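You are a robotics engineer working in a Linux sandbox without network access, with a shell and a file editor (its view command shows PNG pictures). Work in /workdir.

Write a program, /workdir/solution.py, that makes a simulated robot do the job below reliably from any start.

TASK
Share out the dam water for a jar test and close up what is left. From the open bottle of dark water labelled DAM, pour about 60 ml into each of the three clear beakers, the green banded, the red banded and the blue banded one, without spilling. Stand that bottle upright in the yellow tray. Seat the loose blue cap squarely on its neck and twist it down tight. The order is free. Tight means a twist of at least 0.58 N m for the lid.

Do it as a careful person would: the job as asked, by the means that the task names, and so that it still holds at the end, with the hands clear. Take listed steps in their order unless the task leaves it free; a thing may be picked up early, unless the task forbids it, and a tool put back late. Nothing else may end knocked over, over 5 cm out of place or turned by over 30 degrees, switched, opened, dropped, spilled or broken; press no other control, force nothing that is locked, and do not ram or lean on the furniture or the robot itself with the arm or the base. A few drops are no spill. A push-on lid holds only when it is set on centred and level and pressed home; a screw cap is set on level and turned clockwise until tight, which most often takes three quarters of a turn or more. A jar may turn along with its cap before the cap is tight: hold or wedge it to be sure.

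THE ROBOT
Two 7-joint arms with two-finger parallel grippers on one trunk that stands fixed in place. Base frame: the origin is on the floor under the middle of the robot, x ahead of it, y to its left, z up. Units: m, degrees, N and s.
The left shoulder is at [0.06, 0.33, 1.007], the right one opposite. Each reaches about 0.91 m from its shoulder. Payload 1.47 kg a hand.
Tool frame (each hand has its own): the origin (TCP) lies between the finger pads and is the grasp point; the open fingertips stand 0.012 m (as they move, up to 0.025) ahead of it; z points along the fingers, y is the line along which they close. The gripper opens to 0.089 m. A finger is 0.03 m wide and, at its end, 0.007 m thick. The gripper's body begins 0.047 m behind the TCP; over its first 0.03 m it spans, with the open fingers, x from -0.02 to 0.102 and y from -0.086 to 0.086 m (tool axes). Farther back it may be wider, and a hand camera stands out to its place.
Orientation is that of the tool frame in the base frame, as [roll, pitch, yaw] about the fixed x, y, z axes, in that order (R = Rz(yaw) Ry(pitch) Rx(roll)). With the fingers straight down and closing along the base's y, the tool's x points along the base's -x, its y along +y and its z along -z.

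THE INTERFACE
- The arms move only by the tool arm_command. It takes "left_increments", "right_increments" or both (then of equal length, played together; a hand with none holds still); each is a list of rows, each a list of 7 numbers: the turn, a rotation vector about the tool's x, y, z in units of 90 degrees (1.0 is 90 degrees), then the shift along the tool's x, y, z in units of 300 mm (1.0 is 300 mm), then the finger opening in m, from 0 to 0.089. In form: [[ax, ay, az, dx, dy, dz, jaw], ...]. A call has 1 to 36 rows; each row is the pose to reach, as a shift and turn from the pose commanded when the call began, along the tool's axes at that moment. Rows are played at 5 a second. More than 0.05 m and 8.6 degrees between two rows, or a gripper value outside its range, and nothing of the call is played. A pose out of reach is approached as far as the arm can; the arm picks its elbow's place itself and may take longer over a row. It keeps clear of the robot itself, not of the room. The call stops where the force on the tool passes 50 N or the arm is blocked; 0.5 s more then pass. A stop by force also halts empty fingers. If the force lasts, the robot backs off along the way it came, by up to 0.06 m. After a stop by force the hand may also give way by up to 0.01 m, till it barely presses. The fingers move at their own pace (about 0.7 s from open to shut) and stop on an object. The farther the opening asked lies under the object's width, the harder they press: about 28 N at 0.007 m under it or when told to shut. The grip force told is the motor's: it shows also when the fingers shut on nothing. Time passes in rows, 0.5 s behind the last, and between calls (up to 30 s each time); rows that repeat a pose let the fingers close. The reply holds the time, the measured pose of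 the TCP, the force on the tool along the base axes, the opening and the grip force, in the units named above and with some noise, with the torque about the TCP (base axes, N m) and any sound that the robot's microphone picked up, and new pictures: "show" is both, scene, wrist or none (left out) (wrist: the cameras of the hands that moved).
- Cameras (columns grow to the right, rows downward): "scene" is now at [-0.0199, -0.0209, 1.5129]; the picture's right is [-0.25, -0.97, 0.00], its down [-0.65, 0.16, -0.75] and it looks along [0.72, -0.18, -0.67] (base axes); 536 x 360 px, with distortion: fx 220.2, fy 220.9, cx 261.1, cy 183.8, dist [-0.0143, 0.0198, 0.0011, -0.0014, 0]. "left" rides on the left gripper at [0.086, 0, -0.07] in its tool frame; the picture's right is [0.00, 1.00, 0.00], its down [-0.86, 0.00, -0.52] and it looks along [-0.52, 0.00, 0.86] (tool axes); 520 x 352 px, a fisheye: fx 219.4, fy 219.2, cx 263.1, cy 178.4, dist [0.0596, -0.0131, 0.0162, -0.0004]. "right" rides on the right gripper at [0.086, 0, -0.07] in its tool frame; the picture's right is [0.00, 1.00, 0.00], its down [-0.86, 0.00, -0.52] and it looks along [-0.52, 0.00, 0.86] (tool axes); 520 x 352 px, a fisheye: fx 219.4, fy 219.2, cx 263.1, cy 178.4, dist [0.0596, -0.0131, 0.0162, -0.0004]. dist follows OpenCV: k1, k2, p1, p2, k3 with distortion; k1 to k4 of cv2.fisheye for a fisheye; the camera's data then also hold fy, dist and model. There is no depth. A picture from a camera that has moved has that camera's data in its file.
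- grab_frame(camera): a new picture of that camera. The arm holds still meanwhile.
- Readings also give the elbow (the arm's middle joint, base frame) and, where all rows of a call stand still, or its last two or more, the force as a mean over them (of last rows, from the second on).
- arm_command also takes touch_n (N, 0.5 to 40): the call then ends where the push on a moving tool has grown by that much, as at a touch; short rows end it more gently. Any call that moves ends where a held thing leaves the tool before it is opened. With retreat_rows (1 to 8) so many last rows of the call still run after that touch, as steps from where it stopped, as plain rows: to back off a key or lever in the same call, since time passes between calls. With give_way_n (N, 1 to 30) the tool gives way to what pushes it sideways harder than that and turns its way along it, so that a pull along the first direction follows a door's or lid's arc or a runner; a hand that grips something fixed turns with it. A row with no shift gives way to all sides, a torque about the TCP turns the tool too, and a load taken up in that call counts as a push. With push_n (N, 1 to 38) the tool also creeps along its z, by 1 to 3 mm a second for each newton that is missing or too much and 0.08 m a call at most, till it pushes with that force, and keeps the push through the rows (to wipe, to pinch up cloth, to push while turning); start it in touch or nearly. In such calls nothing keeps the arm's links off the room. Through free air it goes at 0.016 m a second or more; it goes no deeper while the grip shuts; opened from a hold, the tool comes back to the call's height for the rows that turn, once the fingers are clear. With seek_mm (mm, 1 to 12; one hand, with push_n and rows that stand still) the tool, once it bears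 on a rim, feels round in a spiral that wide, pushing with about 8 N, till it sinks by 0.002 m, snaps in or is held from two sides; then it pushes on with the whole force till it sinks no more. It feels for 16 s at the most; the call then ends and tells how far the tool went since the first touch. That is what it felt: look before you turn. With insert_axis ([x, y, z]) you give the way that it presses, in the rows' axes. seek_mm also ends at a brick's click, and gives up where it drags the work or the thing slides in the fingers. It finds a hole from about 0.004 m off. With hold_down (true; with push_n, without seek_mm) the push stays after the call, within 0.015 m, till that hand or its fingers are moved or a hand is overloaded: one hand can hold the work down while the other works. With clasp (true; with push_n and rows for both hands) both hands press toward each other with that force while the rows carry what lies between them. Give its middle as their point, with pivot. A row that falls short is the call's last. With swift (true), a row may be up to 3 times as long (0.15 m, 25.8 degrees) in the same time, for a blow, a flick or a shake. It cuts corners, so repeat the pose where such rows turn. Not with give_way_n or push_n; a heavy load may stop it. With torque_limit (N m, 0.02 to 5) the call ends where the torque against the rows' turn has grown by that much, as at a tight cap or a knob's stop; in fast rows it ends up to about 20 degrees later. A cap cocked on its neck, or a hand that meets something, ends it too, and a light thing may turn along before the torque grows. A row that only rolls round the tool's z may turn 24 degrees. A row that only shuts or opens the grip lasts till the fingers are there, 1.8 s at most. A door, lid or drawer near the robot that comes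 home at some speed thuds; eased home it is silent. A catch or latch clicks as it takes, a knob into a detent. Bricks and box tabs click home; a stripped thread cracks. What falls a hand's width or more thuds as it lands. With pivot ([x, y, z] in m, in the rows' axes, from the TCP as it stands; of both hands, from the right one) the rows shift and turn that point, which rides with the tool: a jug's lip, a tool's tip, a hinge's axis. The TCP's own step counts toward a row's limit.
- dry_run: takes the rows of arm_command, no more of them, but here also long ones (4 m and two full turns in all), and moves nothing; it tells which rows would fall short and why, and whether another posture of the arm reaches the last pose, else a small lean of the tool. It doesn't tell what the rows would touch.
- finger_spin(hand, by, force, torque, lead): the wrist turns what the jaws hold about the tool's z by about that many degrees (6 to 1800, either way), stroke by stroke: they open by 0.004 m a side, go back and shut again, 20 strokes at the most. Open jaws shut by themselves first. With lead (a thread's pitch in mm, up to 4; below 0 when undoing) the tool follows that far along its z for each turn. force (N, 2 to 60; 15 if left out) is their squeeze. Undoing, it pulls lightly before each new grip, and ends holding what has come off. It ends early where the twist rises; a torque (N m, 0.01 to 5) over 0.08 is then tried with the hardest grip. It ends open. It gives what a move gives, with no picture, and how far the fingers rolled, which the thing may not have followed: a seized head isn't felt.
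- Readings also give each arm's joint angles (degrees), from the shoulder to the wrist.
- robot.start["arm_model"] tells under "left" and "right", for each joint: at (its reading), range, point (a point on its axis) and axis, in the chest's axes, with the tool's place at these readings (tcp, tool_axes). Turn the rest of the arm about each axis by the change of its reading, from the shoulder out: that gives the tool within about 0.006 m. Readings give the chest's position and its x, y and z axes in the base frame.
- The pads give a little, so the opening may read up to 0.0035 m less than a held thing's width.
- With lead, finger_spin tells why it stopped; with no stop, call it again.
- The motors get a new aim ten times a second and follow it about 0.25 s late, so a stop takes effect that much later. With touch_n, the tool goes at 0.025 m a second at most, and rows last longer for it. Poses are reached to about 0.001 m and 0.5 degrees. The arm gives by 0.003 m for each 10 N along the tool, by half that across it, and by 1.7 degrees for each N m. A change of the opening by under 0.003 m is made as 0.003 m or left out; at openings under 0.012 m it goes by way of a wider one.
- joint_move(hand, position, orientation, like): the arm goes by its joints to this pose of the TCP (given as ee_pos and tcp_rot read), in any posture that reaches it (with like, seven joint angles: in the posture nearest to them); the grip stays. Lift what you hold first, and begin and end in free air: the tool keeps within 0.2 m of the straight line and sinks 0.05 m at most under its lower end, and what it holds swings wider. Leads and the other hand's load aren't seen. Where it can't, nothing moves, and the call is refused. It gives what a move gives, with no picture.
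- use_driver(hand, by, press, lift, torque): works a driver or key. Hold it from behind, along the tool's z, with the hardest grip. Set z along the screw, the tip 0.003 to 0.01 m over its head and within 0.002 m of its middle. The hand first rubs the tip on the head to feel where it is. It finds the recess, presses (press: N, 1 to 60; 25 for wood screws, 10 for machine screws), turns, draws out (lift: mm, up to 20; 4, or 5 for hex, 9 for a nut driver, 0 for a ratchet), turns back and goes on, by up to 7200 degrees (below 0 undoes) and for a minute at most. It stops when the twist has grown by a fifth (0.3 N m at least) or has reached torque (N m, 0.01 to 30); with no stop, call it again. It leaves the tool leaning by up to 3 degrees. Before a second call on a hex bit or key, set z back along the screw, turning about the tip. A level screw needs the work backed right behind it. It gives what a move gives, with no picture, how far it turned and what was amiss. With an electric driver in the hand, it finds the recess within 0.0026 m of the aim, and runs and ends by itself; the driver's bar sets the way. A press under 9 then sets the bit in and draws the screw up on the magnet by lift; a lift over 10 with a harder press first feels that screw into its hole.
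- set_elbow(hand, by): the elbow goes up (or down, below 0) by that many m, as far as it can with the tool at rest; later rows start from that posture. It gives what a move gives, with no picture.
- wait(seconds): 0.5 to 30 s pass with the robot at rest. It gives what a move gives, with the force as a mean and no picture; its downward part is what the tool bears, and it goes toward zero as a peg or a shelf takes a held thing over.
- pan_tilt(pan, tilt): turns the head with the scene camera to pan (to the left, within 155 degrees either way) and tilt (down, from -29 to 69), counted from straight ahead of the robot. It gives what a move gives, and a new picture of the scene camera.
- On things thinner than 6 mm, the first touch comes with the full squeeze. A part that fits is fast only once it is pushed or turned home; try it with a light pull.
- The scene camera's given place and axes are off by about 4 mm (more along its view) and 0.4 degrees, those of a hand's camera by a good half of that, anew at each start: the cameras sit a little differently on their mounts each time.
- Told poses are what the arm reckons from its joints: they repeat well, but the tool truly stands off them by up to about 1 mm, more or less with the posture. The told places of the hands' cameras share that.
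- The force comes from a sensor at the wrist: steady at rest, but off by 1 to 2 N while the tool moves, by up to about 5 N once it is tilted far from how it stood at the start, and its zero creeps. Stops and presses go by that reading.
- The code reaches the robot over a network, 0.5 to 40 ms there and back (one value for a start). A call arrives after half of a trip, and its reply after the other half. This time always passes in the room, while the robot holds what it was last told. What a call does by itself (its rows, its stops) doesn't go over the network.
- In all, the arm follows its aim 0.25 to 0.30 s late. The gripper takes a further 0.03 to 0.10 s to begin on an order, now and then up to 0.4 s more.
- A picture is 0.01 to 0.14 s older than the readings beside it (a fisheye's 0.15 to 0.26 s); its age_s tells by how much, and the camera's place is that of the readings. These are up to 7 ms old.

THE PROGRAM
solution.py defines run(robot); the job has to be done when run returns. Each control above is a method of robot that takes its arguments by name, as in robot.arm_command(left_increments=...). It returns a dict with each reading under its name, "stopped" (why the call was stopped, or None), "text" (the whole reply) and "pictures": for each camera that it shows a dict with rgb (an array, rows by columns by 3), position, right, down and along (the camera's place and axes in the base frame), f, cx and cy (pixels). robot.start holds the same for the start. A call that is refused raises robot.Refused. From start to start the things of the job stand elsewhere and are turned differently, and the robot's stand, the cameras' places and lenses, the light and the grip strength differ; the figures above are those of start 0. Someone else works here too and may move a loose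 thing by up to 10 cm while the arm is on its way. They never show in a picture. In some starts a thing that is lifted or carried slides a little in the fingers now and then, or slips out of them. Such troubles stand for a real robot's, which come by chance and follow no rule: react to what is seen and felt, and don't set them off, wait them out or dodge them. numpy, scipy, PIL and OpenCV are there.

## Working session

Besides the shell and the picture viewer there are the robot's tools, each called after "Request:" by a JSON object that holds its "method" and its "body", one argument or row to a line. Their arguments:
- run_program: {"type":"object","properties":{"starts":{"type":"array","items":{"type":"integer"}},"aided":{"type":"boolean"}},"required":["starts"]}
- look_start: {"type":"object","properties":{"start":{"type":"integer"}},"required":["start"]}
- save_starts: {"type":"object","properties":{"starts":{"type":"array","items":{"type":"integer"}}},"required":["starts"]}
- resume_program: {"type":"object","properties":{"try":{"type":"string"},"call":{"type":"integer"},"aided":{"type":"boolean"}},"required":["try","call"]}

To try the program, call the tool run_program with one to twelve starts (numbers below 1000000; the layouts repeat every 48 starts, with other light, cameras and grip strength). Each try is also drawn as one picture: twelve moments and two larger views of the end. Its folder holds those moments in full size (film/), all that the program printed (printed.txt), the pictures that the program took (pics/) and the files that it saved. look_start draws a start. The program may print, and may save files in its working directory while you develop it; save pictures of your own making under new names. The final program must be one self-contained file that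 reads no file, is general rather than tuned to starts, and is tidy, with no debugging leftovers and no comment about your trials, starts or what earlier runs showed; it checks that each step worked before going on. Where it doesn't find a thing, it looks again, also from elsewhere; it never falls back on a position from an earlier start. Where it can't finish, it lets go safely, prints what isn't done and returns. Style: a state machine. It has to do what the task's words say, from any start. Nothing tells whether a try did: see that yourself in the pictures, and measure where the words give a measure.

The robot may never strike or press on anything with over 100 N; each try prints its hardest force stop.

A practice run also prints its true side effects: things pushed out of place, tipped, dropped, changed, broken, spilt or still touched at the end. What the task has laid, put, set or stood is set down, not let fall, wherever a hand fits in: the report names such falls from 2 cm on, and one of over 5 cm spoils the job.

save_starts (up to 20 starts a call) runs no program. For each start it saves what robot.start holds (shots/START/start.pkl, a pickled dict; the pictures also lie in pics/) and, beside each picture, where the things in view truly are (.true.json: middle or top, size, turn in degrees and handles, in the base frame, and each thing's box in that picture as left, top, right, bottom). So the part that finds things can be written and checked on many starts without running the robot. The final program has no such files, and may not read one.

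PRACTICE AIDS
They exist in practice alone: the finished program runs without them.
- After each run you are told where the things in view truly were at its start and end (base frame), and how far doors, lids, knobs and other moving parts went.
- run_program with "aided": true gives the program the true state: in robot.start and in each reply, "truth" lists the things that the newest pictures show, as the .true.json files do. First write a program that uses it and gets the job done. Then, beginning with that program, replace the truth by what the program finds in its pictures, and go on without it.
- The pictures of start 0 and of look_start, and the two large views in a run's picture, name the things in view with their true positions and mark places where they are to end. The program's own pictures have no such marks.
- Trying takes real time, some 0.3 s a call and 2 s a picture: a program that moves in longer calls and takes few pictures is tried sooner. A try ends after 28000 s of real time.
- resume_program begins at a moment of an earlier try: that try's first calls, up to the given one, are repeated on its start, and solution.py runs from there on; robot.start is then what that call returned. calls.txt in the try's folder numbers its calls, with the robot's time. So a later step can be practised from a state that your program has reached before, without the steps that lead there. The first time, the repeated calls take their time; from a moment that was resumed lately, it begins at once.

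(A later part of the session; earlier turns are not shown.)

```bash
cd /workdir/dev; ls -la; cat p0_head.py; cat mk.sh
```

```text
total 92
drwxr-xr-x 2 agent agent  4096 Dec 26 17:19 .
drwxr-xr-x 7 agent agent  4096 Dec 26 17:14 ..
-rw-r--r-- 1 agent agent  2909 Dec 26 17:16 base.py
-rw-r--r-- 1 agent agent   840 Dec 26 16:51 cam.py
-rw-r--r-- 1 agent agent   997 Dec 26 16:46 e1.py
-rw-r--r-- 1 agent agent  1297 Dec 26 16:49 e2.py
-rw-r--r-- 1 agent agent  2358 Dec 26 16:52 e3.py
-rw-r--r-- 1 agent agent  1978 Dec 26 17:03 e4.py
-rw-r--r-- 1 agent agent   291 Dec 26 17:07 e5.py
-rw-r--r-- 1 agent agent  1092 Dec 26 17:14 e6.py
-rw-r--r-- 1 agent agent  1467 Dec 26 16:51 iktest.py
-rw-r--r-- 1 agent agent  1203 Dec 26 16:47 kin.py
-rwxr-xr-x 1 agent agent    61 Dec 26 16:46 mk.sh
-rw-r--r-- 1 agent agent  2965 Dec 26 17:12 p0_head.py
-rw-r--r-- 1 agent agent 14046 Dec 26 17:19 p1_vision.py
-rw-r--r-- 1 agent agent  1036 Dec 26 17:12 t_survey.py
-rw-r--r-- 1 agent agent   537 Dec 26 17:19 t_w.py
-rw-r--r-- 1 agent agent  1880 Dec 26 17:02 tools.py
-rw-r--r-- 1 agent agent   689 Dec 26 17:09 truth.py
"""Share out the dam water into three beakers, cap the bottle and stand it in the tray.

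The job is a state machine (class Job).  Things are found in the hand cameras' pictures as
circles of known size, every move is first played through on a model of the arm, and each
share is measured by the water's edge in the beaker while it is poured.

Units: metres, degrees, newtons, millilitres.  Places are in the robot's base frame.
"""
import itertools
import math
from collections import namedtuple

import cv2
import numpy as np
from scipy.ndimage import gaussian_filter1d
from scipy.optimize import least_squares
from scipy.spatial.transform import Rotation

# The job
SHARE = 60.0
TIGHT = 0.58
BEAKERS = ('green', 'red', 'blue')

# The bench and the things on it; heights count from a thing's foot
BENCH = 0.88
WORK_DEPTH = 0.305          # the strip behind the front edge that is free of other equipment
BOTTLE_R, SHOULDER_H = 0.030, 0.093
RING_R, RING_H = 0.021, 0.116
NECK_R, MOUTH_H = 0.0175, 0.133
CAP_R, CAP_H = 0.021, 0.016
SEATED_H, CLOSED_H = 0.123, 0.120   # the cap's lower edge when set on and when screwed home
BEAKER_R, BEAKER_H = 0.036, 0.090
RIM_R, RIM_H, BAND_H = 0.0352, 0.089, 0.072
WATER_R, WATER_FLOOR = 0.0336, 0.0024
TRAY_HALF, TRAY_H, TRAY_FLOOR = np.array([0.13, 0.10]), 0.04, 0.003

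# The hands
OPEN = 0.089
FINGERTIP = 0.024
UP = np.array([0.0, 0.0, 1.0])


# --------------------------------------------------------------------------- geometry

Pose = namedtuple('Pose', 'p R')


def turn(axis, degrees):
    """The rotation matrix about a unit axis."""
    return Rotation.from_rotvec(np.asarray(axis, float) * math.radians(degrees)).as_matrix()


def heading(degrees):
    """The level unit vector that points so many degrees left of straight ahead."""
    return np.array([math.cos(math.radians(degrees)), math.sin(math.radians(degrees)), 0.0])


def tool_frame(yaw, dip):
    """Tool axes with the fingers along a heading, dipped below level, the camera on top."""
    level = np.array([[0.0, 0.0, 1.0], [0.0, -1.0, 0.0], [1.0, 0.0, 0.0]])
    return turn(UP, yaw) @ turn([0, 1, 0], dip) @ level


def above(place, height):
    """The point at a height over the bench."""
    return np.array([place[0], place[1], BENCH + height])


def apart(a, b):
    """The level distance between two places."""
    return math.hypot(a[0] - b[0], a[1] - b[1])


def shifted(pose, by):
    return Pose(pose.p + by, pose.R)


def between(a, b, step, swing):
    """Poses from a (left out) to b, at most `step` metres and `swing` degrees apart."""
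    spin = Rotation.from_matrix(a.R.T @ b.R).as_rotvec()
    count = max(1, math.ceil(max(np.linalg.norm(b.p - a.p) / step,
                                 math.degrees(np.linalg.norm(spin)) / swing) - 1e-6))
    parts = np.arange(1, count + 1) / count
    turns = Rotation.from_rotvec(parts[:, None] * spin).as_matrix()
    return [Pose(a.p + (b.p - a.p) * t, a.R @ r) for t, r in zip(parts, turns)]
#!/bin/bash
cd /workdir/dev; cat "$@" > /workdir/solution.py
```

```bash
cd /workdir/dev; cat p1_vision.py
```

```text
# --------------------------------------------------------------------------- seeing

Circle = namedtuple('Circle', 'centre radius support')


class View:
    """One picture, as maps of brightness and colour that are read at points of the room."""

    def __init__(self, picture, hidden=()):
        self.pic = picture
        self.eye = np.asarray(picture['position'], float)
        rgb = picture['rgb'].astype(np.float32) + 1.0
        tint = (rgb / rgb.mean(2, keepdims=True)).reshape(-1, 3)
        grey = (np.abs(tint - 1).max(1) < 0.13) & (rgb.mean(2).ravel() > 45)
        if grey.sum() > 1000:
            rgb = rgb / np.median(tint[grey], 0)
        r, g, b = rgb.transpose(2, 0, 1)
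        scale = rgb.max(2) + 25
        self.maps = {'light': np.log(rgb.mean(2) + 12),
                     'dark': 1 - rgb.mean(2) / 255,
                     'blue': (b - 0.75 * r - 0.25 * g) / scale,
                     'green': (g - np.maximum(r, b)) / scale,
                     'red': (r - g - np.abs(g - b)) / scale,
                     'yellow': (np.minimum(r, 1.3 * g) - b - 0.5 * np.abs(r - 1.3 * g)) / scale}
        blind = self._blind_spots(hidden)
        for values in self.maps.values():
            values[blind] = np.nan

    def _blind_spots(self, hidden):
        """Pixels outside the lens's circle or behind the given balls (x, y, z, radius)."""
        pic = self.pic
        rows, columns = np.indices(pic['rgb'].shape[:2])
        rays = np.stack([(columns - pic['cx']) / pic['f'], (rows - pic['cy']) / pic['fy']], -1)
        blind = np.zeros(rows.shape, np.uint8)
        if pic['model'] == 'fisheye':
            blind[np.linalg.norm(rays, axis=-1) > 1.14] = 1
        for *centre, radius in hidden:
            sight = np.array(centre) - self.eye
            length = np.linalg.norm(sight)
            if length < 1.2 * radius or sight @ pic['along'] < 0:
                continue
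            across = np.linalg.svd(sight[None])[2][1:] * radius / math.sqrt(1 - (radius / length) ** 2)
            outline = self.pixels(centre + spokes(16)[:, :2] @ across)
            cv2.fillConvexPoly(blind, np.clip(outline, -2000, 2000).astype(np.int32), 1)
        return blind > 0

    def pixels(self, points):
        pic, k = self.pic, self.pic['dist']
        d = np.asarray(points, float) - self.eye
        x, y, z = d @ pic['right'], d @ pic['down'], d @ pic['along']
        if pic['model'] == 'fisheye':
            r = np.maximum(np.hypot(x, y), 1e-9)
            t = np.arctan2(r, z)
            s = t * np.polyval([k[3], k[2], k[1], k[0], 1], np.minimum(t, 1.5) ** 2) / r
            u, v = x * s, y * s
        else:
            x, y = x / np.maximum(z, 1e-3), y / np.maximum(z, 1e-3)
            r2 = np.minimum(x * x + y * y, 4.0)
            s = np.polyval([k[4], k[1], k[0], 1], r2)
            u = x * s + 2 * k[2] * x * y + k[3] * (r2 + 2 * x * x)
            v = y * s + k[2] * (r2 + 2 * y * y) + 2 * k[3] * x * y
        return np.stack([pic['cx'] + pic['f'] * u, pic['cy'] + pic['fy'] * v], -1)

    def read(self, name, points):
        """A map's values at a two-dimensional array of points; NaN where they are not seen."""
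        where = np.clip(self.pixels(points), -99, 9999).astype(np.float32)
        return cv2.remap(self.maps[name], where[..., 0], where[..., 1], cv2.INTER_LINEAR,
                         borderMode=cv2.BORDER_CONSTANT, borderValue=float('nan'))


def spokes(count):
    """Level unit vectors evenly round the compass."""
    angles = np.arange(count) * 2 * math.pi / count
    return np.stack([np.cos(angles), np.sin(angles), np.zeros(count)], -1)


def grid(box, cell, height):
    """Points that cover a box (x from, x to, y from, y to) at a height over the bench."""
    x, y = np.meshgrid(np.arange(box[0], box[1], cell), np.arange(box[2], box[3], cell), indexing='ij')
    return np.stack([x, y, np.full(x.shape, BENCH + height)], -1)


def around(place, reach):
    return place[0] - reach, place[0] + reach, place[1] - reach, place[1] + reach


# How a round thing shows from above: the map, the height of its top, the radius at which the
# map stands out, the radii at which it does not, and the contrast that counts in full.
Mark = namedtuple('Mark', 'map height on off contrast')
MARKS = {'beaker': Mark('light', RIM_H, RIM_R, (RIM_R - 0.0055, RIM_R + 0.0055), 0.10),
         'bottle': Mark('blue', RING_H, 0.019, (0.009, 0.028), 0.10),
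         'cap': Mark('blue', CAP_H, 0.015, (0.034,), 0.20),
         'closed': Mark('blue', CLOSED_H + CAP_H, 0.015, (0.034,), 0.20)}


def find_marks(view, mark, box, least=0.5, most=8):
    """Places in a box where a mark shows, best first, each with its score from 0 to 1."""
    cell, pad = 0.002, 24
    points = grid(np.add(box, np.array([-1, 1, -1, 1]) * pad * cell), cell, mark.height)
    values = view.read(mark.map, points)
    rows, columns = np.array(values.shape) - 2 * pad

    def at(offset):
        i, j = np.round(offset[:2] / cell).astype(int) + pad
        return values[i:i + rows, j:j + columns]

    total, seen = np.zeros((rows, columns), np.float32), np.zeros((rows, columns), np.float32)
    for spoke in spokes(32):
        rise = at(spoke * mark.on) - np.max([at(spoke * r) for r in mark.off], 0)
        seen += np.isfinite(rise)
        total += np.nan_to_num(np.clip(rise / mark.contrast, -0.3, 1))
    score = total / np.maximum(seen, 22)
    found = []
    while len(found) < most and score.max() > least:
        i, j = np.unravel_index(score.argmax(), score.shape)
        found.append((points[i + pad, j + pad, :2], float(score[i, j])))
        score[max(i - 14, 0):i + 15, max(j - 14, 0):j + 15] = 0
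    return found


def trace(view, name, points, outward, reach, least, ridge=False):
    """How far outward of each point the map falls off (or has a ridge); NaN where it doesn't."""
    pixel = np.linalg.norm(points.mean(0) - view.eye) / view.pic['f']
    step = min(pixel / 3, 0.0003)
    blur = max(pixel, 0.0011 if ridge else 0.0) / step
    pad = int(3 * blur) + 1
    count = int(reach / step) + pad
    offsets = np.arange(-count, count + 1) * step
    profile = view.read(name, points[:, None] + offsets[:, None] * outward[:, None])
    order = 2 if ridge else 1
    response = -gaussian_filter1d(profile, blur, order=order, truncate=3) * blur ** order * 2.5
    response = np.nan_to_num(response[:, pad:-pad], nan=-1.0)
    best = response.argmax(1)
    inner = np.clip(best, 1, response.shape[1] - 2)
    a, b, c = (response[np.arange(len(best)), inner + k] for k in (-1, 0, 1))
    good = (best == inner) & (b > least) & (a > 0) & (c > 0)
    fine = 0.5 * (a - c) / np.minimum(a - 2 * b + c, -1e-9)
    return np.where(good, offsets[inner + pad] + fine * step, np.nan)


def fit_offsets(design, offsets, slack, leeway):
    """Three numbers that explain most traced offsets to within `slack`, and the share that fit."""
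    count, seen = len(offsets), np.isfinite(offsets)
    design, offsets = design[seen], offsets[seen]
    if len(offsets) < 8:
        return np.zeros(3), 0.0
    picks = np.random.default_rng(0).integers(len(offsets), size=(120, 3))
    prior = np.diag((slack / np.array(leeway)) ** 2)
    some = design[picks].transpose(0, 2, 1)
    tries = np.linalg.solve(some @ design[picks] + 0.1 * prior, some @ offsets[picks][..., None])[..., 0]
    fit = tries[np.minimum(np.abs(tries @ design.T - offsets), 2 * slack).sum(1).argmin()]
    for _ in range(6):
        weight = np.maximum(1 - ((design @ fit - offsets) / (2.5 * slack)) ** 2, 0) ** 2
        fit = np.linalg.solve(design.T * weight @ design + prior, design.T * weight @ offsets)
    return fit, float((np.abs(design @ fit - offsets) < 1.5 * slack).sum() / count)


def fit_circle(outward, offsets, slack):
    """The shift (x, y) and growth of a circle that explain radial offsets, and the share that fit."""
    return fit_offsets(np.c_[outward[:, :2], np.ones(len(outward))], offsets, slack, (0.02, 0.02, 0.002))


def fit_rim(view, place):
    """A beaker's bright rim near a place."""
    out, centre, radius = spokes(96), above(place, RIM_H), RIM_R
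    slack = max(0.0004, 0.5 * np.linalg.norm(centre - view.eye) / view.pic['f'])
    for reach in (0.006, 0.003):
        offsets = trace(view, 'light', centre + out * radius, out, reach, 0.04, ridge=True)
        fit, support = fit_circle(out, offsets, slack)
        centre, radius = centre + [fit[0], fit[1], 0], radius + fit[2]
    return Circle(centre, radius, support)


def fit_blue(view, place, low, high):
    """The outline of an upright blue drum as wide as the cap, between two heights."""
    out, centre, radius = spokes(96), above(place, high), CAP_R
    slack = max(0.0003, 0.5 * np.linalg.norm(centre - view.eye) / view.pic['f'])
    for reach in (0.007, 0.003):
        edge = centre + out * radius
        edge[((view.eye - edge) * out).sum(1) > 0, 2] = BENCH + low
        fit, support = fit_circle(out, trace(view, 'blue', edge, out, reach, 0.06), slack)
        centre, radius = centre + [fit[0], fit[1], 0], radius + fit[2]
    return Circle(centre, radius, support)


def band_colour(view, place):
    """The colour of the band of a beaker at a place, or None."""
    band = np.stack([above(place, BAND_H + dz) + spokes(48) * RIM_R for dz in (-0.004, 0.0, 0.004)])
    shares = {}
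    for colour, least in zip(BEAKERS, (0.08, 0.12, 0.15)):
        values = view.read(colour, band)
        shares[colour] = (values > least).sum() / max(np.isfinite(values).sum(), 60)
    colour = max(shares, key=shares.get)
    return colour if shares[colour] > 0.2 else None


Sighting = namedtuple('Sighting', 'place worth')


def sighting(view, circle, score):
    """A thing's place; it is worth more the clearer and the nearer it was seen."""
    return Sighting(circle.centre[:2], score * circle.support / np.linalg.norm(circle.centre - view.eye))


def see_beakers(view, box):
    """Sightings of the beakers in a box, by colour."""
    found = {}
    for place, score in find_marks(view, MARKS['beaker'], box, least=0.4):
        rim = fit_rim(view, place)
        colour = band_colour(view, rim.centre)
        if colour and colour not in found and rim.support > 0.45 and abs(rim.radius - RIM_R) < 0.003:
            found[colour] = sighting(view, rim, score)
    return found


def see_blue(view, box, kind):
    """A sighting of the open bottle's neck ring, the loose cap or the closed bottle, or None."""
    low, high = {'bottle': (RING_H - 0.001, RING_H + 0.001), 'cap': (0.0, CAP_H),
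                 'closed': (RING_H - 0.001, CLOSED_H + CAP_H)}[kind]
    for place, score in find_marks(view, MARKS[kind], box, least=0.45, most=4):
        outline = fit_blue(view, place, low, high)
        middle = view.read('blue', outline.centre + spokes(12) * np.array([0.003, 0.009])[:, None, None])
        solid = (middle > 0.15).mean() > 0.7
        if solid != (kind == 'bottle') and outline.support > 0.45 and abs(outline.radius - CAP_R) < 0.0028:
            return sighting(view, outline, score)
    return None


def see_tray(views, box):
    """The yellow tray's middle (x, y) and turn, and the share of its area and border that fit."""
    cell, border = 0.005, 0.02
    box = np.add(box, (-0.15, 0.15, -0.15, 0.15))
    votes = 0
    for view in views:
        yellow = np.minimum(*(view.read('yellow', grid(box, cell, h)) for h in (0.0, TRAY_H)))
        votes = votes + np.where(np.isnan(yellow), 0.0, np.where(yellow > 0.25, 1.0, -0.6))
    votes = np.clip(votes, -1, 1).astype(np.float32)
    local = grid(around((0, 0), 0.1925), cell, 0.0) + [cell / 2, cell / 2, 0]
    best = (None, 0.0)
    for yaw in range(0, 180, 4):
        beyond = (np.abs(local @ turn(UP, yaw))[..., :2] - TRAY_HALF).max(-1)
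        shape = np.where(beyond < 0, 1.0, np.where(beyond < border, -1.0, 0.0)).astype(np.float32)
        score = cv2.filter2D(votes, -1, shape / np.abs(shape).sum(), borderType=cv2.BORDER_CONSTANT)
        i, j = np.unravel_index(score.argmax(), score.shape)
        if score[i, j] > best[1]:
            best = (np.array([box[0] + i * cell, box[2] + j * cell, yaw]), float(score[i, j]))
    return best


def see_bench_edge(views):
    """How far ahead the bench's light top begins."""
    points = grid((0.42, 0.76, -0.6, 0.6), 0.004, 0.0)
    rise = 0
    for view in views:
        light = view.read('light', points)
        steps = light[4:] - light[:-4]
        rise = rise + np.nansum(np.clip(steps, -0.25, 0.25), 1)
    return float(points[2 + gaussian_filter1d(rise, 1.0).argmax(), 0, 0])


def see_water(view, place):
    """The millilitres in the beaker under the camera: 0 if it is empty, None if that can't be told.

    The rim's size fixes where the beaker stands from the camera; the level is the height at
    which the dark water meets the inner wall.
    """
    rim = fit_rim(view, place)
    if rim.support < 0.2 or abs(rim.radius - RIM_R) > 0.005:
        return None
    foot = view.eye + (rim.centre - view.eye) * RIM_R / rim.radius - UP * RIM_H
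    out = spokes(144)
    lever = ((foot + out * WATER_R - view.eye) * out).sum(1)
    out, lever = out[lever > 0.015], lever[lever > 0.015]
    wall = foot + out * WATER_R
    floor = 1 - view.read('dark', foot + UP * 0.01 + out * np.array([0.012, 0.018, 0.024])[:, None, None])
    dry = 1 - view.read('dark', wall + UP * np.array([0.045, 0.05, 0.055])[:, None, None])
    if np.isfinite(floor).sum() < 20 or np.isfinite(dry).sum() < 20:
        return None
    contrast = np.nanmedian(dry) - np.nanmedian(floor)
    if contrast < 0.25 * np.nanmedian(dry):
        return 0.0
    level = 0.017
    for reach in (0.014, 0.003):
        drop = view.eye[2] - foot[2] - level
        offsets = trace(view, 'dark', wall + UP * level, out, reach, 0.25 * contrast)
        fit, support = fit_offsets(np.c_[out[:, :2], lever / drop], offsets, 0.0003, (0.0002, 0.0002, 0.02))
        level += fit[2] / (1 + fit[2] / drop)
    if support * len(out) < 20:
        return None
    return max(0.0, float(math.pi * WATER_R ** 2 * (level - WATER_FLOOR) * 1e6))
```

```bash
cd /workdir/dev; cat base.py; cat kin.py; cat truth.py
```

```text
import math
import numpy as np
import cv2
from scipy.spatial.transform import Rotation
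from scipy.optimize import least_squares

UP = np.array([0.0, 0.0, 1.0])

def rot(axis, deg):
    axis = np.asarray(axis, float)
    return Rotation.from_rotvec(axis / np.linalg.norm(axis) * math.radians(deg)).as_matrix()

def euler(R):
    return [float(v) for v in Rotation.from_matrix(R).as_euler('xyz', degrees=True)]

def tool_frame(yaw, pitch):
    """z points along heading yaw, dipped by pitch; camera side (x) on top / ahead."""
    level = np.array([[0.0, 0.0, 1.0], [0.0, -1.0, 0.0], [1.0, 0.0, 0.0]])
    return rot(UP, yaw) @ rot([0, 1, 0], pitch) @ level

class Hand:
    def __init__(s, robot, name):
        s.robot, s.name = robot, name
        s.sync(robot.start); s.jaw = float(np.clip(robot.start[name+'_width'],0,0.089))
    def sync(s, r):
        s.p = np.array(r[s.name+'_ee_pos'], float)
        s.R = Rotation.from_euler('xyz', r[s.name+'_tcp_rot'], degrees=True).as_matrix()
    def rows(s, poses, jaw):
        out=[]
        for p,R in poses:
            rv = Rotation.from_matrix(s.R.T@R).as_rotvec()/(math.pi/2)
            d = s.R.T@(p-s.p)/0.3
            out.append([*map(float,rv),*map(float,d),float(jaw)])
        return out
    def line(s,p,R,step=0.03,turn=6,n=None):
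        rv = Rotation.from_matrix(s.R.T@R).as_rotvec()
        n = n or max(1,math.ceil(max(np.linalg.norm(p-s.p)/step, np.degrees(np.linalg.norm(rv))/turn)))
        return [(s.p+(p-s.p)*k/n, s.R@Rotation.from_rotvec(rv*k/n).as_matrix()) for k in range(1,n+1)]
    def play(s,poses,jaw=None,**kw):
        if jaw is not None: s.jaw=jaw
        for i in range(0,len(poses),36):
            ch=poses[i:i+36]
            r=s.robot.arm_command(**{s.name+'_increments':s.rows(ch,s.jaw)},**kw)
            s.p,s.R=ch[-1]
            if r['stopped']:
                s.sync(r); break
        e=np.linalg.norm(np.array(r[s.name+'_ee_pos'])-s.p)
        if e>0.003: print('err',round(e,4))
        return r
    def go(s,p=None,R=None,jaw=None,step=0.03,turn=6,hold=0,**kw):
        p=s.p if p is None else np.array(p,float); R=s.R if R is None else R
        return s.play(s.line(p,R,step,turn)+[(p,R)]*hold,jaw,**kw)
    def jm(s,p,R,like=None):
        kw={} if like is None else {'like':[float(v) for v in like]}
        r=s.robot.joint_move(hand=s.name,position=[float(v) for v in p],orientation=euler(R),**kw)
        s.p,s.R=np.array(p,float),R
        return r

def cam_pose(eye, target, roll=0, below=0):
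    """Tool pose that puts the hand camera at eye with target `below` degrees under the image centre."""
    d=np.array(target,float)-eye
    yaw=math.degrees(math.atan2(d[1],d[0])); el=math.degrees(math.atan2(-d[2],np.hypot(d[0],d[1])))
    R=rot(d,roll)@tool_frame(yaw,el-31-below)
    return np.array(eye)-R@np.array([0.086,0,-0.07]),R
def J(r,h): return np.round(r[h+'_joint angles']).astype(int).tolist()
from base import *
import pickle
def rodr(a,t):
    K=np.array([[0,-a[2],a[1]],[a[2],0,-a[0]],[-a[1],a[0],0]])
    return np.eye(3)+math.sin(t)*K+(1-math.cos(t))*K@K
class Kin:
    def __init__(s,m,chest):
        s.at=np.radians(m['at']); s.pt=np.array(m['point'])+chest; s.ax=np.array(m['axis']); s.ax/=np.linalg.norm(s.ax,axis=1)[:,None]
        s.tcp=np.array(m['tcp'])+chest; s.R=np.array(m['tool_axes']).T; s.rng=np.radians(m['range'])
    def fk(s,q):
        R=np.eye(3);t=np.zeros(3);P=[];A=[]
        for i in range(7):
            P.append(R@s.pt[i]+t);A.append(R@s.ax[i])
            r=rodr(s.ax[i],q[i]-s.at[i]); t=R@(s.pt[i]-r@s.pt[i])+t; R=R@r
        return R@s.tcp+t,R@s.R,np.array(P),np.array(A)
if __name__=='__main__':
    np.set_printoptions(precision=4,suppress=True,linewidth=150)
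    for st in (0,5):
      S=pickle.load(open(f'../shots/{st}/start.pkl','rb'))
      for h in ('left','right'):
        k=Kin(S['arm_model'][h],np.array(S['chest position']))
        p,R,P,A=k.fk(np.zeros(7)); print(h,p,R.T.ravel()); print(np.c_[P,A])
    k=Kin(S['arm_model']['left'],np.array(S['chest position']))
    print(k.fk(np.radians([-25.1, -21.9, 58.0, 139.5, 151.2, 35.8, -139.3]))[:3])
import json
CAP={1:(.63,-.059),2:(.63,.144),3:(.68,.032),4:(.63,.019),5:(.63,.291),6:(.629,.07),7:(.68,-.006),8:(.63,.084),9:(.68,-.105),10:(.68,-.046),11:(.63,.175),12:(.63,-.023)}
def truth(s):
    s%=48; T={}
    for c in ['scene','left','right']:
        for t in json.load(open(f'/workdir/shots/{s}/pics/000_{c}.true.json'))['things']:
            n=t['name']; p=t.get('centre',t.get('top'))
            if n=='sample bottle': T['bottle']=p[:2]
            elif n.endswith('beaker'): T[n.split()[0]]=p[:2]
            elif n=='yellow fittings tray': T['tray']=p[:2]+[t['yaw']]
            elif n=='lid' and p[2]<0.9: T['cap']=p[:2]
    if s in CAP: T['cap']=list(CAP[s])
    return T
```

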